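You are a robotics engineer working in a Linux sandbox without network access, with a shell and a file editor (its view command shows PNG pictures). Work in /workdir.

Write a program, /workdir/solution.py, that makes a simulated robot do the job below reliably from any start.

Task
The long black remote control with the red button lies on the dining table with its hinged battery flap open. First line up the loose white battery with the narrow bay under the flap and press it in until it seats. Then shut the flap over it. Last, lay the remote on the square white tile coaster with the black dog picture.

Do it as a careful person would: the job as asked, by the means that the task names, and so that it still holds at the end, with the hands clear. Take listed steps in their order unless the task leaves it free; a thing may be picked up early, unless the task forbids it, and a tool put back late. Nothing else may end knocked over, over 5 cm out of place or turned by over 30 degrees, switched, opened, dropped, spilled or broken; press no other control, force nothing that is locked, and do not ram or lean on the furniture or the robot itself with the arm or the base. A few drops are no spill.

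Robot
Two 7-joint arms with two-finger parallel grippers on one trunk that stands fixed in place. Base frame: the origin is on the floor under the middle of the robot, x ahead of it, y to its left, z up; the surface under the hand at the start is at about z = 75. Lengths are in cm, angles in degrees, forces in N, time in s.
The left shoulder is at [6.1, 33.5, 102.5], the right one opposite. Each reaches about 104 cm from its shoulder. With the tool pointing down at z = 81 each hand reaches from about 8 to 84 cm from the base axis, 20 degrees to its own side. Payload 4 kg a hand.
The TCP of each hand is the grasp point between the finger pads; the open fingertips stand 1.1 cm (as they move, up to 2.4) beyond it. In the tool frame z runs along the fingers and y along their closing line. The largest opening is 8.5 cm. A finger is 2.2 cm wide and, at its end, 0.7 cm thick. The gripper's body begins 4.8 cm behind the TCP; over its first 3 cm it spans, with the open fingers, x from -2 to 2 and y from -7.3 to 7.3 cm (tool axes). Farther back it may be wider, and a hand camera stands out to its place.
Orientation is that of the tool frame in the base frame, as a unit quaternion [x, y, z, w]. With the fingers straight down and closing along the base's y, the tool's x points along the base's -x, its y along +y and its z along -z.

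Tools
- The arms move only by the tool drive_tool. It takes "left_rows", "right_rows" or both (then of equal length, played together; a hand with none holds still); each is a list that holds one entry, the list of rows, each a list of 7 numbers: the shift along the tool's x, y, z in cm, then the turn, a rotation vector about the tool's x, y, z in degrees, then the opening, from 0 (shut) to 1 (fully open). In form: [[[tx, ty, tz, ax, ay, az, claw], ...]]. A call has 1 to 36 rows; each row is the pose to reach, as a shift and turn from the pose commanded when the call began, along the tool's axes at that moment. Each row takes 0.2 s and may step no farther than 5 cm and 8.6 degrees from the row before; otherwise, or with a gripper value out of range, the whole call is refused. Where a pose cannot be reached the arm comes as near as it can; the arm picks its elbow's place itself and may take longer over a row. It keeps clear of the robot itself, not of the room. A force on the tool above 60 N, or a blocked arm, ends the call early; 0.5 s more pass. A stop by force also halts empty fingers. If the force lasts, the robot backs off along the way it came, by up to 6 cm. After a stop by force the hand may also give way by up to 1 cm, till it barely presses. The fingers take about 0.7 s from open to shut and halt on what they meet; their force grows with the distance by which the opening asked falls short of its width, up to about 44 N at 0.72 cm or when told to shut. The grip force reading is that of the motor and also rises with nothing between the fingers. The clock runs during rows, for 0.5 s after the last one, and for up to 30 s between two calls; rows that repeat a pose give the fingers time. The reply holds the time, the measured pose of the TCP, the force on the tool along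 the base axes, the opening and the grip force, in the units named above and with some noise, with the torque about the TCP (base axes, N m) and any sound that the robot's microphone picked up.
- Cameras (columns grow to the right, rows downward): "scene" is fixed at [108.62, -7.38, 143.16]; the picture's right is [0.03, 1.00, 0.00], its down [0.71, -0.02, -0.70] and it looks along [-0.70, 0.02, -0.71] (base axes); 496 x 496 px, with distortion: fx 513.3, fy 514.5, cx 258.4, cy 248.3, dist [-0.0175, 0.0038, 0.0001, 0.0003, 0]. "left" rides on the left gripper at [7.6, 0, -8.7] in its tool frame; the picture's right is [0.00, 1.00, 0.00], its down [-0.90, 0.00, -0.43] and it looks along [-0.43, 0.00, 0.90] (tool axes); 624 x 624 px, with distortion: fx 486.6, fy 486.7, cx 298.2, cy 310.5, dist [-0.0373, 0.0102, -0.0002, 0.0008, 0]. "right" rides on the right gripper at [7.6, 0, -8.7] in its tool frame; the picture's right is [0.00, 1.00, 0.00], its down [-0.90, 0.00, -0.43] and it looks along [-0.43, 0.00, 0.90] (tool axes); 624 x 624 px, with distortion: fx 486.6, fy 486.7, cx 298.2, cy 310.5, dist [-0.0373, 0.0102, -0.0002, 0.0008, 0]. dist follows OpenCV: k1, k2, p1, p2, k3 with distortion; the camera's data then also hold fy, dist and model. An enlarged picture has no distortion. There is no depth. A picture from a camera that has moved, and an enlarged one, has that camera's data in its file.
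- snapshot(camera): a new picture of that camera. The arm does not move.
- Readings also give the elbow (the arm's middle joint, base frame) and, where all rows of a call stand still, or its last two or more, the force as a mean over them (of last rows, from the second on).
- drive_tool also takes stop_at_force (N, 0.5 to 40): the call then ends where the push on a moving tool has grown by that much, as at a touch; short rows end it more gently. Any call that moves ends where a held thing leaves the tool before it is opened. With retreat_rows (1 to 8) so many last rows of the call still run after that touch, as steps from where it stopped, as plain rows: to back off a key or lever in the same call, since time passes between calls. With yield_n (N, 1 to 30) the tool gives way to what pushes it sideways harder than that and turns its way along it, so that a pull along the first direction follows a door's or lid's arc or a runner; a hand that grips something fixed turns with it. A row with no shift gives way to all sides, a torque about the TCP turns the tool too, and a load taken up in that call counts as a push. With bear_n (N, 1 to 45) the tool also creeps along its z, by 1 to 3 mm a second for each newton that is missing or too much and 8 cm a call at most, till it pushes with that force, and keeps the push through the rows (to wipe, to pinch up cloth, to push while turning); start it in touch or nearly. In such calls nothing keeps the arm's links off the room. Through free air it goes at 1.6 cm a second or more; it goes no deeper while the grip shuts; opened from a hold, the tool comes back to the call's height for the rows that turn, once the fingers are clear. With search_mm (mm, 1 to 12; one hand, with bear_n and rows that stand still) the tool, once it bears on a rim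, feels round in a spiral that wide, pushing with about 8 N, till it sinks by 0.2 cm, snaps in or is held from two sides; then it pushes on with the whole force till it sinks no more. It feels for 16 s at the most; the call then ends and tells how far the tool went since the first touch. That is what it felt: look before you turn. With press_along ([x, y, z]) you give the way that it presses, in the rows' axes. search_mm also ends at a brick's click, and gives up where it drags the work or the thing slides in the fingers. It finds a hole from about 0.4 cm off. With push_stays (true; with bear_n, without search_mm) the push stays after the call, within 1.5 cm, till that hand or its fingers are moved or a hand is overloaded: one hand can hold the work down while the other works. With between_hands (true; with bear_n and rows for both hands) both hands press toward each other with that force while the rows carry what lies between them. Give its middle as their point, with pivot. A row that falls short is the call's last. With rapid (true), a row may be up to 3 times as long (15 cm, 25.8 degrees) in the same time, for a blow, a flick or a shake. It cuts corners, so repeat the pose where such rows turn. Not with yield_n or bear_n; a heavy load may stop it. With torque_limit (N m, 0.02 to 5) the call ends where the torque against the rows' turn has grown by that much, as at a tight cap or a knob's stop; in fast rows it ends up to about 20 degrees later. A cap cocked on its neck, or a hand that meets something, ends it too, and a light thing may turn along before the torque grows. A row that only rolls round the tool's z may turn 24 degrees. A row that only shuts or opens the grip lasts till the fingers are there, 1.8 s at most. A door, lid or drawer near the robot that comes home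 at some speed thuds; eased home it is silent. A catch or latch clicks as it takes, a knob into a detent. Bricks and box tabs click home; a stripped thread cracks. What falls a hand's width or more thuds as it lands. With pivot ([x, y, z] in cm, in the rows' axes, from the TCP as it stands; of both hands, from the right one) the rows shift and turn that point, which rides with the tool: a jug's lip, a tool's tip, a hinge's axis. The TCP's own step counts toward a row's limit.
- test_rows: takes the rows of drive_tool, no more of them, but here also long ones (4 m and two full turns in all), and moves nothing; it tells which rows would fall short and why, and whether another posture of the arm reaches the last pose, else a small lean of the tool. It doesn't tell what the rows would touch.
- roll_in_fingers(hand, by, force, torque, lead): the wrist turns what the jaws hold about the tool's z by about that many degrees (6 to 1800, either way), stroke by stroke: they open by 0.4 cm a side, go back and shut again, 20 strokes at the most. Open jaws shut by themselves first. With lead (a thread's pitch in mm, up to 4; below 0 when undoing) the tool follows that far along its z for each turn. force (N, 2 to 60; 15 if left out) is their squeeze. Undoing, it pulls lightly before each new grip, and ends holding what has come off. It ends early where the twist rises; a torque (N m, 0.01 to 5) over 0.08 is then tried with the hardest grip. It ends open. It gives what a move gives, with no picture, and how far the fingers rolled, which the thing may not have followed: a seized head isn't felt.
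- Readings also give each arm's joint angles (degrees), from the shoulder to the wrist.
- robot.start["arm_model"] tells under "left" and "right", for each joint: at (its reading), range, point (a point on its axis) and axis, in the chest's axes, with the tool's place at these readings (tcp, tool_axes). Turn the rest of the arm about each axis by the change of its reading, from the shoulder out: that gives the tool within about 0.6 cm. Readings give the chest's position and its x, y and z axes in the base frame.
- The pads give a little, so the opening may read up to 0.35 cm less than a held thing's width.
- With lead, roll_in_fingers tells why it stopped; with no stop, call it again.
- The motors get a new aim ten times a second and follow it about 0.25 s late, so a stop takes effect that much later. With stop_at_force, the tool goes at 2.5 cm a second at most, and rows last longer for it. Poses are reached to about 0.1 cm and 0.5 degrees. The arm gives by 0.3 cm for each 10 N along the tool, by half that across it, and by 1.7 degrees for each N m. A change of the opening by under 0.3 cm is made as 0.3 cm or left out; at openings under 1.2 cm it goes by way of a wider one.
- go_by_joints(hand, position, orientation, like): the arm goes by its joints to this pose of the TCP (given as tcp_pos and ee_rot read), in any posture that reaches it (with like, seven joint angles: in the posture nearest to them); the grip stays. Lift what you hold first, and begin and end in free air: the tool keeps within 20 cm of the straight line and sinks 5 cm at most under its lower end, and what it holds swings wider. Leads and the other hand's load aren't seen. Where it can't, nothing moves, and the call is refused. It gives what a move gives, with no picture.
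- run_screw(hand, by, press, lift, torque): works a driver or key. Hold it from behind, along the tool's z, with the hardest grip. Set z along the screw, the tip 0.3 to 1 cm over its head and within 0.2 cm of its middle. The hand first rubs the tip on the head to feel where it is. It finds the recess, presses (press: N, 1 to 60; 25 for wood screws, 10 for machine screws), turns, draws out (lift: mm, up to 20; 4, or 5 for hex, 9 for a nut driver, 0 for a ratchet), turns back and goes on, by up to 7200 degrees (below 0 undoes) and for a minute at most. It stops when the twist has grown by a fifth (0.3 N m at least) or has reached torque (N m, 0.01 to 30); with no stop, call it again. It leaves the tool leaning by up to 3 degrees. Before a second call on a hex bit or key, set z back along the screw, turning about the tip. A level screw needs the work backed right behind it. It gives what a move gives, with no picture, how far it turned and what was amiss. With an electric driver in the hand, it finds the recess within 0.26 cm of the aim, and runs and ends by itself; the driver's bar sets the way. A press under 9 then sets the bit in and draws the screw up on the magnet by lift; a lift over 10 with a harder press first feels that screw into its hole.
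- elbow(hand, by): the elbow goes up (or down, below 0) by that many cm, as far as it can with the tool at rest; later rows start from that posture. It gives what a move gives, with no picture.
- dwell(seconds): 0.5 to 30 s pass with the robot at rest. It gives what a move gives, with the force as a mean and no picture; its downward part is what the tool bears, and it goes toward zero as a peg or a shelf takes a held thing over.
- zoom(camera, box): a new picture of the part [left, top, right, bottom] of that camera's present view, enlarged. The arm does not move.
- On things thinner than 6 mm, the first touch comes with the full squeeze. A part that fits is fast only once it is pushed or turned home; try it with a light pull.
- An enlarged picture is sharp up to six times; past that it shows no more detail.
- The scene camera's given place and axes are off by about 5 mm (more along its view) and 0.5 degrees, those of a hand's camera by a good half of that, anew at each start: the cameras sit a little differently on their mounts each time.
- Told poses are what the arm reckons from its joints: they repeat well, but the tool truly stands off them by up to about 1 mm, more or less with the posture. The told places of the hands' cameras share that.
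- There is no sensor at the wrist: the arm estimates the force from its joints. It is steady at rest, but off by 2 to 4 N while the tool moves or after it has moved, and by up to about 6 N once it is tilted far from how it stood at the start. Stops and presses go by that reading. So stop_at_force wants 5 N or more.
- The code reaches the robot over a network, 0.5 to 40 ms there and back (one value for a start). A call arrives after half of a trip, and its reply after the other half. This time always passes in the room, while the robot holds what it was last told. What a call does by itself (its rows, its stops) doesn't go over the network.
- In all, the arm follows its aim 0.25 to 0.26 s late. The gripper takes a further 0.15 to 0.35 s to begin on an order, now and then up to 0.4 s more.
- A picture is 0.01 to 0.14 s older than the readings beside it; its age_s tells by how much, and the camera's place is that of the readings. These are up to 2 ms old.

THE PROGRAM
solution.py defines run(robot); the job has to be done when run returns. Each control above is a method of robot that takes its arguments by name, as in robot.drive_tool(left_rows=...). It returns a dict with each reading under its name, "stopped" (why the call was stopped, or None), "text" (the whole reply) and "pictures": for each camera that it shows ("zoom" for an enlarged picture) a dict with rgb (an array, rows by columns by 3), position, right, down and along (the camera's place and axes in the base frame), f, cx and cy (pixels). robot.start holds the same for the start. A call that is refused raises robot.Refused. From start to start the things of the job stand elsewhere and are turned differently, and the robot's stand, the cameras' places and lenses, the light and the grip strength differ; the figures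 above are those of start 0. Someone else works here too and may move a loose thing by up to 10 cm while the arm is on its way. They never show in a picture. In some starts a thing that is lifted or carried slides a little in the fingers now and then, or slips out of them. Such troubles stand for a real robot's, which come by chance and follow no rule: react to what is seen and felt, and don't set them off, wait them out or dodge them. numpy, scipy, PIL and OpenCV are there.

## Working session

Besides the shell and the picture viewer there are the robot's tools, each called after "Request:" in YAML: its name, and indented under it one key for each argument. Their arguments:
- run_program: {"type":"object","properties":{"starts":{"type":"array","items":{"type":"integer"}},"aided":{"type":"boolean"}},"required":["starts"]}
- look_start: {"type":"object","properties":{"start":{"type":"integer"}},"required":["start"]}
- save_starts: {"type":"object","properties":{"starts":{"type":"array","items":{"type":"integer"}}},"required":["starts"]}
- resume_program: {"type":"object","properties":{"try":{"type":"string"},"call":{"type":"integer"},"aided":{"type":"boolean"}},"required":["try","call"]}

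Start 0 reads:
t: 0.0
left_tcp_pos: [44.46, 11.7, 105.67]
left_ee_rot: [0.0, 1.0, 0.0, 0.0]
left_ft_force: [0.0, 0.0, 0.0]
left_wrist_torque: [0.0, 0.0, 0.0]
left_finger_gap: 8.5
left_gripper_force: 0.0
left_joint angles: [7.6, 21.0, -31.1, 81.8, 10.9, 80.2, 141.1]
left_elbow: [20.79, 31.67, 141.91]
right_tcp_pos: [56.05, -26.1, 95.51]
right_ee_rot: [0.0, 1.0, 0.0, 0.0]
right_ft_force: [0.0, 0.0, 0.0]
right_wrist_torque: [0.0, 0.0, 0.0]
right_finger_gap: 8.5
right_gripper_force: 0.0
right_joint angles: [-22.2, 42.3, -56.2, 80.7, 35.3, 75.5, 144.4]
right_elbow: [31.5, -44.29, 134.01]
chest position: [0.0, -0.01, 102.48]
chest axes: [[1.0, 0.0, 0.0], [0.0, 1.0, 0.0], [0.0, 0.0, 1.0]]
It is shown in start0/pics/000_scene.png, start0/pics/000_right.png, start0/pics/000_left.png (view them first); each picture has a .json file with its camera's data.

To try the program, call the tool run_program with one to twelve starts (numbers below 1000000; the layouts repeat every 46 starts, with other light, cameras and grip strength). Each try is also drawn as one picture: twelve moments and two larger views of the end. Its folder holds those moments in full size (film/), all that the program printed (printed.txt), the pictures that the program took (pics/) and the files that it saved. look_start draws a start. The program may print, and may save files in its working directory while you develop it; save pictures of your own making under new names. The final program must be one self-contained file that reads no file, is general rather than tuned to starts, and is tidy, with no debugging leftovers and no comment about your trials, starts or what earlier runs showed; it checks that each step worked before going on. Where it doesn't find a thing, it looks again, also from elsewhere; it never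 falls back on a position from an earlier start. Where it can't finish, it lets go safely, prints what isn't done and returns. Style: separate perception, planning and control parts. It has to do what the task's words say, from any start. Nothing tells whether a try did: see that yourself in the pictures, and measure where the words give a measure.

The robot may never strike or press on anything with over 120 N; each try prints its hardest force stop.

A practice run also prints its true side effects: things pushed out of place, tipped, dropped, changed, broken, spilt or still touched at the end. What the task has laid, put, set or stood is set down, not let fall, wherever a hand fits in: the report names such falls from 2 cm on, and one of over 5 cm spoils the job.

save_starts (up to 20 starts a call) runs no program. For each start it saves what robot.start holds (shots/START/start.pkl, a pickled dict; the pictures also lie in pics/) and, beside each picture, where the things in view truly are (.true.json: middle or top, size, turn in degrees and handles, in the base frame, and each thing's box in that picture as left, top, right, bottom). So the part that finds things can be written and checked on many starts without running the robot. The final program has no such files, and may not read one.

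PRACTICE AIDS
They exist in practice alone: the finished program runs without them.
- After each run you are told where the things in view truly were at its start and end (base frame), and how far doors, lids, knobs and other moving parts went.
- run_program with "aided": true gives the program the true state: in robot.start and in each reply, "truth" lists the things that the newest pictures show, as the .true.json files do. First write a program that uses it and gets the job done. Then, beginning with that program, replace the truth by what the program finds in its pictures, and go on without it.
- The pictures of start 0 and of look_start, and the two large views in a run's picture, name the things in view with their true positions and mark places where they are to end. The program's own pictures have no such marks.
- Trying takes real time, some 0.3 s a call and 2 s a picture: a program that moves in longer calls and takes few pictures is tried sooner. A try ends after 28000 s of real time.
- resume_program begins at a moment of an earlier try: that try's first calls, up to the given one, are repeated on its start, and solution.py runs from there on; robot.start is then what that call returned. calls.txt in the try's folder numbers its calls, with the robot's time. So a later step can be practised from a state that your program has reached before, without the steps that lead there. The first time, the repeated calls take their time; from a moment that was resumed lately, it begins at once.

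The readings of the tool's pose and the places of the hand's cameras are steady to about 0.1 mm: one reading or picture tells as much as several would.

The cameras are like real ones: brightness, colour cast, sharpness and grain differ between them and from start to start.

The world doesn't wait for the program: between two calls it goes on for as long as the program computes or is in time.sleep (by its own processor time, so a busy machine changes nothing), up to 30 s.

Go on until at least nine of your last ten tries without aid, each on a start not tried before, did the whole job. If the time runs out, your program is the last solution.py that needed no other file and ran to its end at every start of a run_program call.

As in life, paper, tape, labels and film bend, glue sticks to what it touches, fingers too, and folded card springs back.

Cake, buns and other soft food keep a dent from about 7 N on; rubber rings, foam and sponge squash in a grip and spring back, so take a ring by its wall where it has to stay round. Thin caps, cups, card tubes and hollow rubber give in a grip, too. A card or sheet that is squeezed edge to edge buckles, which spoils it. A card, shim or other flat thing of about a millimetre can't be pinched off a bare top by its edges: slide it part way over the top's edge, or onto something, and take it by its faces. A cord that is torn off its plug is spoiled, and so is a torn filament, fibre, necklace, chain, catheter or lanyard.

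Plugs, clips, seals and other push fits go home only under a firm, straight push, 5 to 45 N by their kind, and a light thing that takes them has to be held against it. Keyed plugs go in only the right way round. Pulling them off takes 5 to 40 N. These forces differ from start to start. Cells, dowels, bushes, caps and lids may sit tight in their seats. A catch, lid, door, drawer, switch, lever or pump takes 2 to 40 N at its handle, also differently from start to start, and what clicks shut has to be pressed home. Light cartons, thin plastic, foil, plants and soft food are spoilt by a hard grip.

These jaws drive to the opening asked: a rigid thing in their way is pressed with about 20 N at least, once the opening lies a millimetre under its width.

```bash
cd /workdir; ls -laR . | head -50; cat start0/pics/*.json; nproc; free -g; python3 -c "import cv2, scipy, numpy; print(cv2.__version__, scipy.__version__, numpy.__version__)"
```

```text
.:
total 16
drwxr-xr-x  4 agent agent 4096 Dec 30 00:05 .
drwxr-xr-x 22 root  root  4096 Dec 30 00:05 ..
drwxr-xr-x  2 agent agent 4096 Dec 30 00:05 pics
drwxr-xr-x  3 agent agent 4096 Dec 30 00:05 start0

./pics:
total 8
drwxr-xr-x 2 agent agent 4096 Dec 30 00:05 .
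drwxr-xr-x 4 agent agent 4096 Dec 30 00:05 ..

./start0:
total 12
drwxr-xr-x 3 agent agent 4096 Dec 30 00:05 .
drwxr-xr-x 4 agent agent 4096 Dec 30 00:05 ..
drwxr-xr-x 2 agent agent 4096 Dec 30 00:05 pics

./start0/pics:
total 1240
drwxr-xr-x 2 agent agent   4096 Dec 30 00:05 .
drwxr-xr-x 3 agent agent   4096 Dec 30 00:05 ..
-rw-r--r-- 1 agent agent    268 Jan  1  1970 000_left.json
-rw-r--r-- 1 agent agent 398549 Jan  1  1970 000_left.png
-rw-r--r-- 1 agent agent    272 Jan  1  1970 000_right.json
-rw-r--r-- 1 agent agent 465469 Jan  1  1970 000_right.png
-rw-r--r-- 1 agent agent    272 Jan  1  1970 000_scene.json
-rw-r--r-- 1 agent agent 377305 Jan  1  1970 000_scene.png
{"position": [36.72, 11.68, 114.26], "right": [-0.0004, 1.0, 0.0008], "down": [0.903, -0.0, 0.4296], "along": [0.4296, 0.0008, -0.903], "f": 486.6, "cx": 298.2, "cy": 310.5, "fy": 486.7, "dist": [-0.0373, 0.0102, -0.0002, 0.0008, 0], "model": "radial", "age_s": 0.102}{"position": [48.36, -26.15, 104.28], "right": [-0.0004, 1.0, 0.0011], "down": [0.903, -0.0001, 0.4296], "along": [0.4296, 0.0012, -0.903], "f": 486.6, "cx": 298.2, "cy": 310.5, "fy": 486.7, "dist": [-0.0373, 0.0102, -0.0002, 0.0008, 0], "model": "radial", "age_s": 0.096}{"position": [108.62, -7.38, 143.16], "right": [0.0311, 0.9995, 0.0], "down": [0.7106, -0.0221, -0.7033], "along": [-0.7029, 0.0219, -0.7109], "f": 513.3, "cx": 258.4, "cy": 248.3, "fy": 514.5, "dist": [-0.0175, 0.0038, 0.0001, 0.0003, 0], "model": "radial", "age_s": 0.1}2
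               total        used        free      shared  buff/cache   available
Mem:               3           0           3           0           0           3
Swap:              0           0           0
4.12.0 1.16.1 2.3.5
```

View /workdir/start0/pics/000_scene.png

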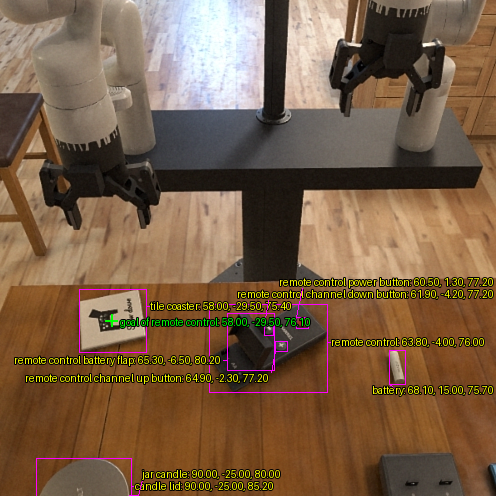

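View /workdir/start0/pics/000_right.png

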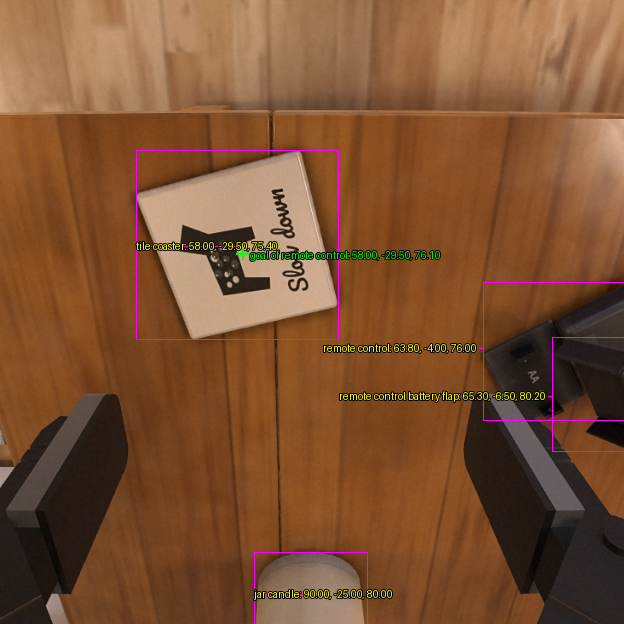

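View /workdir/start0/pics/000_left.png

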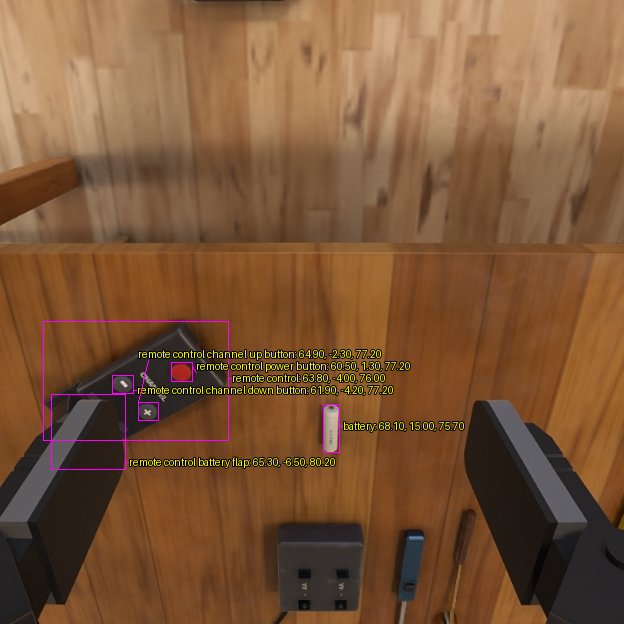

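Request:
save_starts:
  starts: [0,1,2,3,4,5,6,7,8,9,10,11,12,13,14,15,16,17,18,19]

```text
shots/0: start.pkl, pics/000_scene.true.json, pics/000_right.true.json, pics/000_left.true.json
shots/1: start.pkl, pics/000_scene.true.json, pics/000_right.true.json, pics/000_left.true.json
shots/2: start.pkl, pics/000_scene.true.json, pics/000_right.true.json, pics/000_left.true.json
shots/3: start.pkl, pics/000_scene.true.json, pics/000_right.true.json, pics/000_left.true.json
shots/4: start.pkl, pics/000_scene.true.json, pics/000_right.true.json, pics/000_left.true.json
shots/5: start.pkl, pics/000_scene.true.json, pics/000_right.true.json, pics/000_left.true.json
shots/6: start.pkl, pics/000_scene.true.json, pics/000_right.true.json, pics/000_left.true.json
shots/7: start.pkl, pics/000_scene.true.json, pics/000_right.true.json, pics/000_left.true.json
shots/8: start.pkl, pics/000_scene.true.json, pics/000_right.true.json, pics/000_left.true.json
shots/9: start.pkl, pics/000_scene.true.json, pics/000_right.true.json, pics/000_left.true.json
shots/10: start.pkl, pics/000_scene.true.json, pics/000_right.true.json, pics/000_left.true.json
shots/11: start.pkl, pics/000_scene.true.json, pics/000_right.true.json, pics/000_left.true.json
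shots/12: start.pkl, pics/000_scene.true.json, pics/000_right.true.json, pics/000_left.true.json
shots/13: start.pkl, pics/000_scene.true.json, pics/000_right.true.json, pics/000_left.true.json
shots/14: start.pkl, pics/000_scene.true.json, pics/000_right.true.json, pics/000_left.true.json
shots/15: start.pkl, pics/000_scene.true.json, pics/000_right.true.json, pics/000_left.true.json
shots/16: start.pkl, pics/000_scene.true.json, pics/000_right.true.json, pics/000_left.true.json
shots/17: start.pkl, pics/000_scene.true.json, pics/000_right.true.json, pics/000_left.true.json
shots/18: start.pkl, pics/000_scene.true.json, pics/000_right.true.json, pics/000_left.true.json
shots/19: start.pkl, pics/000_scene.true.json, pics/000_right.true.json, pics/000_left.true.json
```

Request:
look_start:
  start: 1

```text
t: 0.0
left_tcp_pos: [48.01, 25.47, 100.25]
left_ee_rot: [0.001, 1.0, 0.0, 0.0]
left_ft_force: [0.0, 0.0, 0.0]
left_wrist_torque: [0.0, 0.0, 0.0]
left_finger_gap: 8.52
left_gripper_force: 0.0
left_joint angles: [-31.5, 33.1, -67.0, 91.1, 31.1, 76.7, 140.5]
left_elbow: [24.69, 45.5, 138.12]
right_tcp_pos: [52.35, -14.51, 100.21]
right_ee_rot: [0.0, 1.0, 0.001, 0.0]
right_ft_force: [0.0, 0.0, 0.0]
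right_wrist_torque: [0.0, 0.0, 0.0]
right_finger_gap: 8.52
right_gripper_force: 0.1
right_joint angles: [-1.6, 33.4, -40.4, 76.9, 21.4, 77.2, 141.3]
right_elbow: [28.8, -34.3, 137.8]
chest position: [-0.0, 0.0, 102.48]
chest axes: [[1.0, -0.0004, 0.0], [0.0004, 1.0, 0.0], [0.0, 0.0, 1.0]]
pictures: runs/002_start1/pics/000_scene.png, runs/002_start1/pics/000_right.png, runs/002_start1/pics/000_left.png
```

```bash
cd /workdir; ls; ls shots/0 shots/0/pics runs/*; cat shots/0/pics/000_scene.true.json; echo; python3 -c "
import pickle
d=pickle.load(open('shots/0/start.pkl','rb'))
for k,v in d.items():
    if k=='pictures':
        for c,p in v.items(): print(c,{a:(b if a!='rgb' else b.shape) for a,b in p.items()})
    else: print(k,repr(v))
"
```

```text
pics
runs
shots
start0
runs/002_start1:
pics

shots/0:
pics
start.pkl

shots/0/pics:
000_left.json
000_left.png
000_left.true.json
000_right.json
000_right.png
000_right.true.json
000_scene.json
000_scene.png
000_scene.true.json
{"time_s": 0.0, "things": [{"name": "remote control", "centre": [63.8, -4.0, 76.0], "size": [7.2, 17.5, 2.0], "yaw": 32.0, "tilt": 0, "foot_top_z": [75.0, 77.0], "box": [209, 304, 327, 392]}, {"name": "remote control battery flap", "centre": [65.3, -6.5, 80.2], "handles": [[64.7, -5.4, 82.3]], "moves": "turns", "axis": [-0.85, -0.53, 0.0], "pivot": [65.9, -7.4, 77.2], "now": 118.0, "shut_open": [0.0, 125.0], "box": [227, 313, 274, 370]}, {"name": "tile coaster", "centre": [58.0, -29.5, 75.4], "size": [10.0, 10.0, 0.8], "yaw": -166.0, "tilt": 0, "foot_top_z": [75.0, 75.8], "box": [79, 289, 146, 352]}, {"name": "remote control channel down button", "centre": [61.9, -4.2, 77.2], "handles": [[61.9, -4.2, 77.3]], "moves": "slides", "axis": [0.0, 0.0, -1.0], "now": -0.0, "shut_open": [0.0, 0.2], "box":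 [264, 325, 273, 335]}, {"name": "remote control channel up button", "centre": [64.9, -2.3, 77.2], "handles": [[64.9, -2.3, 77.3]], "moves": "slides", "axis": [0.0, 0.0, -1.0], "now": -0.0, "shut_open": [0.0, 0.2], "box": [275, 341, 287, 351]}, {"name": "remote control power button", "centre": [60.5, 1.3, 77.2], "handles": [[60.5, 1.3, 77.3]], "moves": "slides", "axis": [0.0, 0.0, -1.0], "now": -0.0, "shut_open": [0.0, 0.2], "box": [296, 317, 308, 328]}, {"name": "candle lid", "centre": [90.0, -25.0, 85.2], "size": [9.8, 9.8, 2.0], "yaw": -180.0, "tilt": 0, "foot_top_z": [84.2, 86.2], "box": [36, 458, 131, 509]}, {"name": "jar candle", "centre": [90.0, -25.0, 80.0], "size": [9.2, 9.2, 10.0], "yaw": -180.0, "tilt": 0, "foot_top_z": [75.0, 85.0], "box": [129, 495, 138, 509]}, {"name": "battery", "centre": [68.1, 15.0, 75.7], "size": [4.9, 1.4, 1.4], "yaw": -180.0, "tilt": 0, "foot_top_z": [75.0, 76.4], "box": [389, 350, 405, 384]}]}
stopped None
text 't: 0.0\nleft_tcp_pos: [44.46, 11.7, 105.67]\nleft_ee_rot: [0.0, 1.0, 0.0, 0.0]\nleft_ft_force: [0.0, 0.0, 0.0]\nleft_wrist_torque: [0.0, 0.0, 0.0]\nleft_finger_gap: 8.5\nleft_gripper_force: 0.0\nleft_joint angles: [7.6, 21.0, -31.1, 81.8, 10.9, 80.2, 141.1]\nleft_elbow: [20.79, 31.67, 141.91]\nright_tcp_pos: [56.05, -26.1, 95.51]\nright_ee_rot: [0.0, 1.0, 0.0, 0.0]\nright_ft_force: [0.0, 0.0, 0.0]\nright_wrist_torque: [0.0, 0.0, 0.0]\nright_finger_gap: 8.5\nright_gripper_force: 0.0\nright_joint angles: [-22.2, 42.3, -56.2, 80.7, 35.3, 75.5, 144.4]\nright_elbow: [31.5, -44.29, 134.01]\nchest position: [0.0, -0.01, 102.48]\nchest axes: [[1.0, 0.0, 0.0], [0.0, 1.0, 0.0], [0.0, 0.0, 1.0]]'
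t 0.0
left_tcp_pos [44.46, 11.7, 105.67]
left_ee_rot [0.0, 1.0, 0.0, 0.0]
left_ft_force [0.0, 0.0, 0.0]
left_wrist_torque [0.0, 0.0, 0.0]
left_finger_gap 8.5
left_gripper_force 0.0
left_joint angles [7.6, 21.0, -31.1, 81.8, 10.9, 80.2, 141.1]
left_elbow [20.79, 31.67, 141.91]
right_tcp_pos [56.05, -26.1, 95.51]
right_ee_rot [0.0, 1.0, 0.0, 0.0]
right_ft_force [0.0, 0.0, 0.0]
right_wrist_torque [0.0, 0.0, 0.0]
right_finger_gap 8.5
right_gripper_force 0.0
right_joint angles [-22.2, 42.3, -56.2, 80.7, 35.3, 75.5, 144.4]
right_elbow [31.5, -44.29, 134.01]
chest position [0.0, -0.01, 102.48]
chest axes [[1.0, 0.0, 0.0], [0.0, 1.0, 0.0], [0.0, 0.0, 1.0]]
scene {'position': array([108.62,  -7.38, 143.16]), 'right': array([0.0311, 0.9995, 0.    ]), 'down': array([ 0.7106, -0.0221, -0.7033]), 'along': array([-0.7029,  0.0219, -0.7109]), 'f': 513.3, 'cx': 258.4, 'cy': 248.3, 'fy': 514.5, 'dist': array([-0.0175,  0.0038,  0.0001,  0.0003,  0.    ]), 'model': 'radial', 'age_s': 0.1, 'rgb': (496, 496, 3)}
right {'position': array([ 48.36, -26.15, 104.28]), 'right': array([-4.0e-04,  1.0e+00,  1.1e-03]), 'down': array([ 9.030e-01, -1.000e-04,  4.296e-01]), 'along': array([ 0.4296,  0.0012, -0.903 ]), 'f': 486.6, 'cx': 298.2, 'cy': 310.5, 'fy': 486.7, 'dist': array([-0.0373,  0.0102, -0.0002,  0.0008,  0.    ]), 'model': 'radial', 'age_s': 0.096, 'rgb': (624, 624, 3)}
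left {'position': array([ 36.72,  11.68, 114.26]), 'right': array([-4.e-04,  1.e+00,  8.e-04]), 'down': array([ 0.903 , -0.    ,  0.4296]), 'along': array([ 4.296e-01,  8.000e-04, -9.030e-01]), 'f': 486.6, 'cx': 298.2, 'cy': 310.5, 'fy': 486.7, 'dist': array([-0.0373,  0.0102, -0.0002,  0.0008,  0.    ]), 'model': 'radial', 'age_s': 0.102, 'rgb': (624, 624, 3)}
arm_model {'left': {'at': [7.59, 21.04, -31.14, 81.77, 10.86, 80.18, 141.11], 'range': [[-175.0, 175.0], [-126.0, 126.0], [-175.0, 175.0], [2.0, 145.0], [-175.0, 175.0], [-117.0, 117.0], [-175.0, 175.0]], 'point': [[6.0, 33.0, -12.84], [6.07, 33.53, 0.0], [13.64, 33.17, 19.64], [20.75, 31.67, 39.39], [36.36, 18.28, 35.95], [44.47, 11.71, 34.15], [44.46, 11.7, 17.4]], 'axis': [[0.0, 0.0, -1.0], [0.132, 0.9912, 0.0], [0.3558, -0.0474, 0.9333], [0.5915, 0.7847, -0.1857], [0.767, -0.6185, -0.1705], [0.6277, 0.7784, 0.0001], [0.0, 0.0001, -1.0]], 'slides': [False, False, False, False, False, False, False], 'tcp': [44.46, 11.7, 3.2], 'tool_axes': [[-1.0, -0.0001, 0.0], [-0.0001, 1.0, 0.0001], [0.0, 0.0001, -1.0]]}, 'right': {'at': [-22.25, 42.31, -56.18, 80.66, 35.26, 75.53, 144.44], 'range': [[-175.0, 175.0], [-126.0, 126.0], [-175.0, 175.0], [2.0, 145.0], [-175.0, 175.0], [-117.0, 117.0], [-175.0, 175.0]], 'point': [[6.0, -33.0, -12.84], [5.8, -33.5, 0.0], [18.66, -39.45, 15.56], [31.54, -44.33, 31.47], [47.73, -32.11, 26.62], [56.06, -26.13, 23.98], [56.05, -26.11, 7.23]], 'axis': [[0.0, 0.0, 1.0], [0.3786, 0.9256, 0.0], [-0.623, 0.2549, -0.7395], [-0.3579, 0.7478, 0.5592], [-0.7874, -0.5636, 0.2497], [-0.5819, 0.8132, 0.0003], [0.0, -0.0004, 1.0]], 'slides': [False, False, False, False, False, False, False], 'tcp': [56.05, -26.1, -6.97], 'tool_axes': [[-1.0, -0.0005, 0.0], [-0.0005, 1.0, 0.0004], [0.0, 0.0004, -1.0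]]}}
```

Request:
save_starts:
  starts: [20,21,22,23,24,25,26,27,28,29,30,31,32,33,34,35,36,37,38,39]

```text
shots/20: start.pkl, pics/000_scene.true.json, pics/000_right.true.json, pics/000_left.true.json
shots/21: start.pkl, pics/000_scene.true.json, pics/000_right.true.json, pics/000_left.true.json
shots/22: start.pkl, pics/000_scene.true.json, pics/000_right.true.json, pics/000_left.true.json
shots/23: start.pkl, pics/000_scene.true.json, pics/000_right.true.json, pics/000_left.true.json
shots/24: start.pkl, pics/000_scene.true.json, pics/000_right.true.json, pics/000_left.true.json
shots/25: start.pkl, pics/000_scene.true.json, pics/000_right.true.json, pics/000_left.true.json
shots/26: start.pkl, pics/000_scene.true.json, pics/000_right.true.json, pics/000_left.true.json
shots/27: start.pkl, pics/000_scene.true.json, pics/000_right.true.json, pics/000_left.true.json
shots/28: start.pkl, pics/000_scene.true.json, pics/000_right.true.json, pics/000_left.true.json
shots/29: start.pkl, pics/000_scene.true.json, pics/000_right.true.json, pics/000_left.true.json
shots/30: start.pkl, pics/000_scene.true.json, pics/000_right.true.json, pics/000_left.true.json
shots/31: start.pkl, pics/000_scene.true.json, pics/000_right.true.json, pics/000_left.true.json
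shots/32: start.pkl, pics/000_scene.true.json, pics/000_right.true.json, pics/000_left.true.json
shots/33: start.pkl, pics/000_scene.true.json, pics/000_right.true.json, pics/000_left.true.json
shots/34: start.pkl, pics/000_scene.true.json, pics/000_right.true.json, pics/000_left.true.json
shots/35: start.pkl, pics/000_scene.true.json, pics/000_right.true.json, pics/000_left.true.json
shots/36: start.pkl, pics/000_scene.true.json, pics/000_right.true.json, pics/000_left.true.json
shots/37: start.pkl, pics/000_scene.true.json, pics/000_right.true.json, pics/000_left.true.json
shots/38: start.pkl, pics/000_scene.true.json, pics/000_right.true.json, pics/000_left.true.json
shots/39: start.pkl, pics/000_scene.true.json, pics/000_right.true.json, pics/000_left.true.json
```

Request:
save_starts:
  starts: [40,41,42,43,44,45]

```text
shots/40: start.pkl, pics/000_scene.true.json, pics/000_right.true.json, pics/000_left.true.json
shots/41: start.pkl, pics/000_scene.true.json, pics/000_right.true.json, pics/000_left.true.json
shots/42: start.pkl, pics/000_scene.true.json, pics/000_right.true.json, pics/000_left.true.json
shots/43: start.pkl, pics/000_scene.true.json, pics/000_right.true.json, pics/000_left.true.json
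shots/44: start.pkl, pics/000_scene.true.json, pics/000_right.true.json, pics/000_left.true.json
shots/45: start.pkl, pics/000_scene.true.json, pics/000_right.true.json, pics/000_left.true.json
```

```bash
cd /workdir; cat > tbl.py <<'E'
import pickle, json, numpy as np
from PIL import Image, ImageDraw
for s in range(46):
    d=pickle.load(open(f'shots/{s}/start.pkl','rb'))
    th={}
    for c in ['scene','left','right']:
        for t in json.load(open(f'shots/{s}/pics/000_{c}.true.json'))['things']:
            th[t['name']]=t
    r=th.get('remote control'); b=th.get('battery'); c=th.get('tile coaster'); f=th.get('remote control battery flap')
    oth=[(n,t['centre']) for n,t in th.items() if not n.startswith('remote') and n not in('battery','tile coaster')]
    print(s,'R',r['centre'],r['size'],r['yaw'],'F',f['now'],'B',b['centre'],b['size'],b['yaw'],'C',c['centre'],c['size'],c['yaw'])
    print('     ',oth, d['pictures']['scene']['position'], d['left_tcp_pos'], d['right_tcp_pos'])
for k in range(0,46,12):
    im=Image.new('RGB',(496*4,496*3))
    for i in range(12):
        if k+i<46:
            a=Image.open(f'shots/{k+i}/pics/000_scene.png'); ImageDraw.Draw(a).text((5,5),str(k+i),fill=(255,0,0))
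            im.paste(a,(496*(i%4),496*(i//4)))
    im.save(f'pics/sheet{k}.png')
E
python3 tbl.py
```

```text
0 R [63.8, -4.0, 76.0] [7.2, 17.5, 2.0] 32.0 F 118.0 B [68.1, 15.0, 75.7] [4.9, 1.4, 1.4] -180.0 C [58.0, -29.5, 75.4] [10.0, 10.0, 0.8] -166.0
      [('candle lid', [90.0, -25.0, 85.2]), ('jar candle', [90.0, -25.0, 80.0])] [108.62  -7.38 143.16] [44.46, 11.7, 105.67] [56.05, -26.1, 95.51]
1 R [83.0, 5.9, 76.0] [7.2, 17.5, 2.0] 62.0 F 118.0 B [68.1, 25.0, 75.7] [4.9, 1.4, 1.4] 180.0 C [59.2, 0.5, 75.4] [10.0, 10.0, 0.8] -178.0
      [('candle lid', [90.0, -15.0, 85.2]), ('jar candle', [90.0, -15.0, 80.0])] [112.48  46.59 135.92] [48.01, 25.47, 100.25] [52.35, -14.51, 100.21]
2 R [85.6, 8.0, 76.0] [7.2, 17.5, 2.0] -72.0 F 118.0 B [68.1, 25.0, 75.7] [4.9, 1.4, 1.4] 180.0 C [57.8, 3.2, 75.4] [10.0, 10.0, 0.8] 127.0
      [] [114.05  54.36 182.75] [48.66, 24.17, 104.26] [44.23, -12.46, 104.3]
3 R [91.6, -1.7, 76.0] [7.2, 17.5, 2.0] -150.0 F 118.0 B [73.1, 20.0, 75.7] [4.9, 1.4, 1.4] 180.0 C [60.5, -34.4, 75.4] [10.0, 10.0, 0.8] 86.0
      [] [113.07 -42.93 155.07] [50.62, 19.73, 100.49] [47.92, -25.69, 103.16]
4 R [76.7, -9.3, 76.0] [7.2, 17.5, 2.0] -35.0 F 118.0 B [68.1, 15.0, 75.7] [4.9, 1.4, 1.4] -180.0 C [59.7, -18.3, 75.4] [10.0, 10.0, 0.8] 110.0
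      [('front charger bay', [88.8, 16.7, 78.6]), ('back charger bay', [88.8, 12.5, 78.6]), ('battery charger', [88.0, 14.2, 76.5])] [ 94.31  41.87 139.14] [50.62, 19.81, 99.56] [48.62, -24.33, 101.84]
5 R [86.3, -4.2, 76.0] [7.2, 17.5, 2.0] 141.0 F 118.0 B [68.1, 20.0, 75.7] [4.9, 1.4, 1.4] -180.0 C [59.3, -4.2, 75.4] [10.0, 10.0, 0.8] -156.0
      [('front charger bay', [88.8, 21.7, 78.6]), ('back charger bay', [88.8, 17.5, 78.6]), ('battery charger', [88.0, 19.2, 76.5]), ('candle lid', [90.0, -20.0, 85.2])] [106.29 -42.23 144.41] [50.26, 20.67, 98.35] [48.54, -24.45, 100.16]
6 R [66.2, 7.9, 76.0] [7.2, 17.5, 2.0] -91.0 F 118.0 B [68.1, 20.0, 75.7] [4.9, 1.4, 1.4] 180.0 C [66.8, -8.6, 75.4] [10.0, 10.0, 0.8] 133.0
      [('candle lid', [90.0, -20.0, 85.2]), ('jar candle', [90.0, -20.0, 80.0])] [ 94.53  22.75 146.68] [48.91, 23.64, 101.09] [53.14, -11.42, 99.98]
7 R [71.9, -0.8, 76.0] [7.2, 17.5, 2.0] 27.0 F 118.0 B [68.1, 15.0, 75.7] [4.9, 1.4, 1.4] 180.0 C [56.8, -28.9, 75.4] [10.0, 10.0, 0.8] 18.0
      [('candle lid', [90.0, -25.0, 85.2]), ('back charger bay', [88.8, 12.5, 78.6]), ('front charger bay', [88.8, 16.7, 78.6]), ('battery charger', [88.0, 14.2, 76.5]), ('jar candle', [90.0, -25.0, 80.0])] [118.69  23.9  178.31] [52.87, 12.59, 99.26] [52.87, -33.66, 96.4]
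8 R [93.8, -7.9, 76.0] [7.2, 17.5, 2.0] -103.0 F 118.0 B [68.1, 15.0, 75.7] [4.9, 1.4, 1.4] 180.0 C [64.4, -18.2, 75.4] [10.0, 10.0, 0.8] 54.0
      [('candle lid', [90.0, -25.0, 85.2])] [123.67  28.59 144.19] [50.21, 20.85, 104.95] [49.67, -22.12, 102.23]
9 R [59.0, -3.5, 76.0] [7.2, 17.5, 2.0] 146.0 F 118.0 B [68.1, 20.0, 75.7] [4.9, 1.4, 1.4] 180.0 C [56.1, -37.4, 75.4] [10.0, 10.0, 0.8] 30.0
      [('candle lid', [90.0, -20.0, 85.2]), ('jar candle', [90.0, -20.0, 80.0])] [104.66 -56.41 134.28] [43.6, 14.56, 104.91] [56.36, -27.35, 97.06]
10 R [83.0, 5.3, 76.0] [7.2, 17.5, 2.0] -92.0 F 118.0 B [68.1, 20.0, 75.7] [4.9, 1.4, 1.4] -180.0 C [56.3, -39.0, 75.4] [10.0, 10.0, 0.8] -89.0
      [('back charger bay', [88.8, 17.5, 78.6]), ('front charger bay', [88.8, 21.7, 78.6])] [ 99.81  45.12 143.31] [51.09, 18.42, 102.45] [43.67, -14.44, 105.1]
11 R [81.7, 0.7, 76.0] [7.2, 17.5, 2.0] -84.0 F 118.0 B [68.1, 20.0, 75.7] [4.9, 1.4, 1.4] 180.0 C [59.7, -29.5, 75.4] [10.0, 10.0, 0.8] 94.0
      [('candle lid', [90.0, -20.0, 85.2]), ('back charger bay', [88.8, 17.5, 78.6]), ('front charger bay', [88.8, 21.7, 78.6]), ('battery charger', [88.0, 19.2, 76.5]), ('jar candle', [90.0, -20.0, 80.0])] [ 73.46  57.61 139.43] [51.29, 17.92, 96.27] [51.0, -18.89, 98.05]
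12 R [57.0, 14.0, 76.0] [7.2, 17.5, 2.0] 40.0 F 118.0 B [68.1, 25.0, 75.7] [4.9, 1.4, 1.4] 180.0 C [56.6, -5.3, 75.4] [10.0, 10.0, 0.8] -151.0
      [('candle lid', [90.0, -15.0, 85.2]), ('jar candle', [90.0, -15.0, 80.0]), ('candle snuffer', [90.8, 41.0, 76.6])] [101.66  34.72 140.08] [52.5, 40.69, 101.27] [52.29, -15.0, 102.06]
13 R [91.8, -1.3, 76.0] [7.2, 17.5, 2.0] 43.0 F 118.0 B [68.1, 20.0, 75.7] [4.9, 1.4, 1.4] 180.0 C [60.0, -28.1, 75.4] [10.0, 10.0, 0.8] 21.0
      [('front charger bay', [88.8, 21.7, 78.6]), ('back charger bay', [88.8, 17.5, 78.6]), ('battery charger', [88.0, 19.2, 76.5])] [108.8   37.48 149.98] [50.52, 20.09, 98.29] [46.56, -28.04, 103.95]
14 R [88.4, 0.0, 76.0] [7.2, 17.5, 2.0] -84.0 F 118.0 B [68.1, 20.0, 75.7] [4.9, 1.4, 1.4] 180.0 C [56.8, -1.3, 75.4] [10.0, 10.0, 0.8] -19.0
      [('front charger bay', [88.8, 21.7, 78.6]), ('back charger bay', [88.8, 17.5, 78.6]), ('battery charger', [88.0, 19.2, 76.5]), ('arc lighter', [93.3, 30.0, 75.7]), ('candle snuffer', [90.8, 36.0, 76.6]), ('lighter switch', [91.2, 30.0, 76.7]), ('candle lid', [90.0, -20.0, 85.2]), ('jar candle', [90.0, -20.0, 80.0])] [121.26  -4.02 147.88] [56.53, 27.05, 97.71] [51.41, -17.71, 101.24]
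15 R [63.1, -2.7, 76.0] [7.2, 17.5, 2.0] -128.0 F 118.0 B [68.1, 15.0, 75.7] [4.9, 1.4, 1.4] -180.0 C [59.6, -23.2, 75.4] [10.0, 10.0, 0.8] 123.0
      [] [ 94.32  34.38 137.48] [51.11, 18.49, 104.48] [48.03, -25.46, 101.27]
16 R [70.6, -2.4, 76.0] [7.2, 17.5, 2.0] 167.0 F 118.0 B [68.1, 20.0, 75.7] [4.9, 1.4, 1.4] 180.0 C [56.9, -34.8, 75.4] [10.0, 10.0, 0.8] 25.0
      [('candle lid', [90.0, -20.0, 85.2]), ('jar candle', [90.0, -20.0, 80.0])] [113.28 -47.1  130.68] [49.33, 22.77, 105.76] [57.46, -25.19, 95.89]
17 R [88.2, -4.9, 76.0] [7.2, 17.5, 2.0] -39.0 F 118.0 B [68.1, 15.0, 75.7] [4.9, 1.4, 1.4] 180.0 C [60.1, -3.0, 75.4] [10.0, 10.0, 0.8] 175.0
      [('front charger bay', [88.8, 16.7, 78.6]), ('candle snuffer', [90.8, 31.0, 76.6]), ('arc lighter', [93.3, 25.0, 75.7]), ('battery charger', [88.0, 14.2, 76.5]), ('back charger bay', [88.8, 12.5, 78.6]), ('battery tester test button', [79.6, 53.0, 77.2]), ('lighter switch', [91.2, 25.0, 76.7]), ('battery tester', [83.0, 53.0, 76.6]), ('candle lid', [90.0, -25.0, 85.2])] [118.98 -38.6  132.26] [56.12, 26.93, 97.09] [49.73, -22.0, 104.78]
18 R [79.2, 0.9, 76.0] [7.2, 17.5, 2.0] 100.0 F 118.0 B [68.1, 20.0, 75.7] [4.9, 1.4, 1.4] 180.0 C [59.1, -11.3, 75.4] [10.0, 10.0, 0.8] 4.0
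      [('candle lid', [90.0, -20.0, 85.2]), ('back charger bay', [88.8, 17.5, 78.6]), ('front charger bay', [88.8, 21.7, 78.6]), ('jar candle', [90.0, -20.0, 80.0]), ('battery charger', [88.0, 19.2, 76.5])] [ 94.23  33.76 151.82] [51.37, 17.81, 101.16] [51.5, -17.35, 99.9]
19 R [70.5, 5.5, 76.0] [7.2, 17.5, 2.0] -77.0 F 118.0 B [73.1, 15.0, 75.7] [4.9, 1.4, 1.4] -180.0 C [70.4, -11.9, 75.4] [10.0, 10.0, 0.8] -162.0
      [] [138.8   43.89 148.15] [48.72, 24.09, 101.38] [50.99, -18.87, 99.63]
20 R [81.8, 5.9, 76.0] [7.2, 17.5, 2.0] -108.0 F 118.0 B [73.1, 20.0, 75.7] [4.9, 1.4, 1.4] 180.0 C [62.0, -23.3, 75.4] [10.0, 10.0, 0.8] 149.0
      [] [128.59 -20.24 135.74] [48.36, 24.8, 106.27] [52.62, -13.47, 102.24]
21 R [62.8, 6.0, 76.0] [7.2, 17.5, 2.0] -2.0 F 118.0 B [73.1, 25.0, 75.7] [4.9, 1.4, 1.4] 180.0 C [60.6, -12.4, 75.4] [10.0, 10.0, 0.8] 63.0
      [] [110.77  31.09 134.24] [52.45, 30.41, 95.63] [44.59, -11.33, 105.63]
22 R [66.8, 8.1, 76.0] [7.2, 17.5, 2.0] -95.0 F 118.0 B [68.1, 15.0, 75.7] [4.9, 1.4, 1.4] 180.0 C [56.3, -43.1, 75.4] [10.0, 10.0, 0.8] 121.0
      [('front charger bay', [88.8, 16.7, 78.6]), ('back charger bay', [88.8, 12.5, 78.6]), ('battery charger', [88.0, 14.2, 76.5])] [102.22 -65.32 139.68] [51.75, 16.53, 98.94] [48.09, -25.4, 104.86]
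23 R [70.2, 9.0, 76.0] [7.2, 17.5, 2.0] -70.0 F 118.0 B [73.1, 20.0, 75.7] [4.9, 1.4, 1.4] -180.0 C [60.2, -14.9, 75.4] [10.0, 10.0, 0.8] -12.0
      [] [ 81.23  58.41 135.45] [47.92, 25.61, 103.98] [50.8, -19.26, 97.7]
24 R [81.0, -3.9, 76.0] [7.2, 17.5, 2.0] -107.0 F 118.0 B [73.1, 20.0, 75.7] [4.9, 1.4, 1.4] -180.0 C [61.4, -33.9, 75.4] [10.0, 10.0, 0.8] -39.0
      [] [112.14 -26.45 153.96] [52.04, 15.7, 97.15] [49.49, -22.51, 99.73]
25 R [70.5, -0.9, 76.0] [7.2, 17.5, 2.0] -125.0 F 118.0 B [73.1, 15.0, 75.7] [4.9, 1.4, 1.4] -180.0 C [60.3, -43.3, 75.4] [10.0, 10.0, 0.8] -4.0
      [] [ 91.49 -52.86 155.74] [52.51, 13.82, 100.88] [48.43, -24.65, 101.07]
26 R [89.7, -2.3, 76.0] [7.2, 17.5, 2.0] -8.0 F 118.0 B [68.1, 20.0, 75.7] [4.9, 1.4, 1.4] 180.0 C [59.4, -31.5, 75.4] [10.0, 10.0, 0.8] -88.0
      [('back charger bay', [88.8, 17.5, 78.6]), ('front charger bay', [88.8, 21.7, 78.6]), ('battery charger', [88.0, 19.2, 76.5]), ('candle lid', [90.0, -20.0, 85.2])] [ 84.54  75.07 173.43] [51.32, 17.9, 96.01] [50.04, -21.21, 100.96]
27 R [77.2, 1.4, 76.0] [7.2, 17.5, 2.0] 7.0 F 118.0 B [73.1, 15.0, 75.7] [4.9, 1.4, 1.4] -180.0 C [64.7, -1.7, 75.4] [10.0, 10.0, 0.8] -168.0
      [] [ 89.9  -49.57 133.85] [50.42, 20.19, 105.25] [43.49, -14.89, 106.08]
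28 R [83.7, 3.0, 76.0] [7.2, 17.5, 2.0] -25.0 F 118.0 B [73.1, 20.0, 75.7] [4.9, 1.4, 1.4] 180.0 C [62.5, 2.4, 75.4] [10.0, 10.0, 0.8] 89.0
      [('front charger bay', [93.8, 21.7, 78.6]), ('battery charger', [93.0, 19.2, 76.5])] [ 88.76  57.49 142.44] [54.58, 30.84, 96.43] [52.3, -14.63, 101.02]
29 R [69.0, -9.8, 76.0] [7.2, 17.5, 2.0] 55.0 F 118.0 B [73.1, 15.0, 75.7] [4.9, 1.4, 1.4] 180.0 C [64.2, -33.9, 75.4] [10.0, 10.0, 0.8] -157.0
      [] [  9.24 -57.51 129.86] [52.35, 14.62, 103.62] [50.95, -35.43, 104.44]
30 R [70.6, 2.4, 76.0] [7.2, 17.5, 2.0] 93.0 F 118.0 B [73.1, 20.0, 75.7] [4.9, 1.4, 1.4] 180.0 C [60.2, -15.7, 75.4] [10.0, 10.0, 0.8] 74.0
      [] [ 86.38  52.42 134.7 ] [49.65, 22.07, 105.56] [50.34, -20.47, 103.48]
31 R [76.0, 2.0, 76.0] [7.2, 17.5, 2.0] 39.0 F 118.0 B [73.1, 15.0, 75.7] [4.9, 1.4, 1.4] 180.0 C [73.8, -18.1, 75.4] [10.0, 10.0, 0.8] -37.0
      [] [104.85  65.07 168.7 ] [50.56, 19.98, 102.61] [49.41, -22.6, 106.34]
32 R [79.4, -4.9, 76.0] [7.2, 17.5, 2.0] 29.0 F 118.0 B [73.1, 25.0, 75.7] [4.9, 1.4, 1.4] -180.0 C [62.3, -25.4, 75.4] [10.0, 10.0, 0.8] -70.0
      [('candle lid', [95.0, -15.0, 85.2])] [108.96  47.15 131.37] [52.09, 15.63, 101.81] [54.94, -30.17, 95.36]
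33 R [84.2, 0.2, 76.0] [7.2, 17.5, 2.0] -95.0 F 118.0 B [68.1, 20.0, 75.7] [4.9, 1.4, 1.4] -180.0 C [61.1, -12.1, 75.4] [10.0, 10.0, 0.8] 179.0
      [('front charger bay', [88.8, 21.7, 78.6]), ('battery charger', [88.0, 19.2, 76.5]), ('back charger bay', [88.8, 17.5, 78.6]), ('arc lighter', [93.3, 30.0, 75.7]), ('candle snuffer', [90.8, 36.0, 76.6]), ('lighter switch', [91.2, 30.0, 76.7]), ('jar candle', [90.0, -20.0, 80.0]), ('battery tester', [83.0, 58.0, 76.6])] [127.23  30.31 130.73] [55.71, 28.97, 96.26] [50.02, -21.19, 96.66]
34 R [89.6, -6.7, 76.0] [7.2, 17.5, 2.0] 70.0 F 118.0 B [68.1, 20.0, 75.7] [4.9, 1.4, 1.4] 180.0 C [56.6, -21.7, 75.4] [10.0, 10.0, 0.8] -43.0
      [('back charger bay', [88.8, 17.5, 78.6]), ('battery charger', [88.0, 19.2, 76.5]), ('front charger bay', [88.8, 21.7, 78.6])] [127.53  25.21 138.64] [52.81, 12.96, 97.73] [48.49, -24.6, 104.05]
35 R [70.5, -10.9, 76.0] [7.2, 17.5, 2.0] -175.0 F 118.0 B [68.1, 20.0, 75.7] [4.9, 1.4, 1.4] 180.0 C [56.3, -31.2, 75.4] [10.0, 10.0, 0.8] -99.0
      [('back charger bay', [88.8, 17.5, 78.6]), ('front charger bay', [88.8, 21.7, 78.6]), ('battery charger', [88.0, 19.2, 76.5]), ('candle lid', [90.0, -20.0, 85.2])] [106.25  55.85 170.27] [52.41, 14.36, 99.68] [50.14, -20.95, 105.96]
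36 R [81.1, -3.1, 76.0] [7.2, 17.5, 2.0] -36.0 F 118.0 B [68.1, 20.0, 75.7] [4.9, 1.4, 1.4] 180.0 C [57.7, -21.5, 75.4] [10.0, 10.0, 0.8] -29.0
      [] [107.26  -4.48 154.79] [49.44, 22.62, 105.04] [46.84, -27.59, 104.02]
37 R [91.7, -9.8, 76.0] [7.2, 17.5, 2.0] 52.0 F 118.0 B [68.1, 15.0, 75.7] [4.9, 1.4, 1.4] 180.0 C [63.0, -12.5, 75.4] [10.0, 10.0, 0.8] 107.0
      [] [ 81.1  -56.57 152.41] [44.58, 11.17, 106.23] [46.73, -27.77, 104.85]
38 R [63.1, 12.6, 76.0] [7.2, 17.5, 2.0] -65.0 F 118.0 B [68.1, 25.0, 75.7] [4.9, 1.4, 1.4] -180.0 C [59.4, -16.9, 75.4] [10.0, 10.0, 0.8] -152.0
      [('candle lid', [90.0, -15.0, 85.2]), ('front charger bay', [88.8, 26.7, 78.6]), ('jar candle', [90.0, -15.0, 80.0]), ('battery charger', [88.0, 24.2, 76.5]), ('back charger bay', [88.8, 22.5, 78.6]), ('candle snuffer', [90.8, 41.0, 76.6]), ('arc lighter', [93.3, 35.0, 75.7])] [103.67   1.88 149.84] [51.78, 35.36, 99.52] [53.31, -10.55, 101.86]
39 R [55.5, 1.9, 76.0] [7.2, 17.5, 2.0] -154.0 F 118.0 B [68.1, 15.0, 75.7] [4.9, 1.4, 1.4] -180.0 C [56.6, -30.2, 75.4] [10.0, 10.0, 0.8] 28.0
      [('candle lid', [90.0, -25.0, 85.2]), ('front charger bay', [88.8, 16.7, 78.6]), ('back charger bay', [88.8, 12.5, 78.6]), ('battery charger', [88.0, 14.2, 76.5]), ('jar candle', [90.0, -25.0, 80.0])] [108.61 -39.04 132.46] [50.93, 18.92, 99.37] [50.02, -21.31, 96.79]
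40 R [86.2, -7.0, 76.0] [7.2, 17.5, 2.0] 99.0 F 118.0 B [68.1, 20.0, 75.7] [4.9, 1.4, 1.4] 180.0 C [61.5, -13.5, 75.4] [10.0, 10.0, 0.8] -51.0
      [('back charger bay', [88.8, 17.5, 78.6]), ('front charger bay', [88.8, 21.7, 78.6]), ('battery charger', [88.0, 19.2, 76.5])] [102.45  48.92 139.43] [50.89, 19.01, 101.92] [48.28, -25.05, 102.56]
41 R [86.6, -0.5, 76.0] [7.2, 17.5, 2.0] 0.0 F 118.0 B [68.1, 15.0, 75.7] [4.9, 1.4, 1.4] -180.0 C [57.1, -3.0, 75.4] [10.0, 10.0, 0.8] -20.0
      [('candle lid', [90.0, -25.0, 85.2]), ('jar candle', [90.0, -25.0, 80.0]), ('front charger bay', [88.8, 16.7, 78.6])] [120.59  32.83 129.21] [50.01, 21.25, 100.75] [52.56, -26.23, 97.02]
42 R [79.8, 0.8, 76.0] [7.2, 17.5, 2.0] 133.0 F 118.0 B [73.1, 20.0, 75.7] [4.9, 1.4, 1.4] 180.0 C [61.9, -11.3, 75.4] [10.0, 10.0, 0.8] 22.0
      [] [120.25  34.5  133.37] [46.46, 28.33, 105.06] [52.23, -14.94, 96.07]
43 R [82.5, 1.3, 76.0] [7.2, 17.5, 2.0] -47.0 F 118.0 B [68.1, 25.0, 75.7] [4.9, 1.4, 1.4] 180.0 C [56.1, -22.7, 75.4] [10.0, 10.0, 0.8] -136.0
      [('candle lid', [90.0, -15.0, 85.2])] [121.54  27.17 138.44] [49.73, 21.86, 105.05] [49.73, -21.96, 98.04]
44 R [76.1, 4.9, 76.0] [7.2, 17.5, 2.0] 117.0 F 118.0 B [68.1, 20.0, 75.7] [4.9, 1.4, 1.4] 180.0 C [59.4, -22.4, 75.4] [10.0, 10.0, 0.8] -180.0
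      [('candle lid', [90.0, -20.0, 85.2]), ('front charger bay', [88.8, 21.7, 78.6]), ('back charger bay', [88.8, 17.5, 78.6]), ('battery charger', [88.0, 19.2, 76.5]), ('jar candle', [90.0, -20.0, 80.0]), ('arc lighter', [93.3, 30.0, 75.7]), ('candle snuffer', [90.8, 36.0, 76.6]), ('lighter switch', [91.2, 30.0, 76.7])] [110.04 -10.11 152.52] [52.01, 25.57, 98.12] [52.51, -13.96, 100.48]
45 R [62.1, -8.9, 76.0] [7.2, 17.5, 2.0] 116.0 F 118.0 B [68.1, 20.0, 75.7] [4.9, 1.4, 1.4] 180.0 C [58.1, -33.4, 75.4] [10.0, 10.0, 0.8] 49.0
      [('candle lid', [90.0, -20.0, 85.2]), ('back charger bay', [88.8, 17.5, 78.6]), ('front charger bay', [88.8, 21.7, 78.6]), ('battery charger', [88.0, 19.2, 76.5])] [101.86  29.39 142.51] [51.46, 17.47, 99.1] [49.89, -21.66, 99.3]
```

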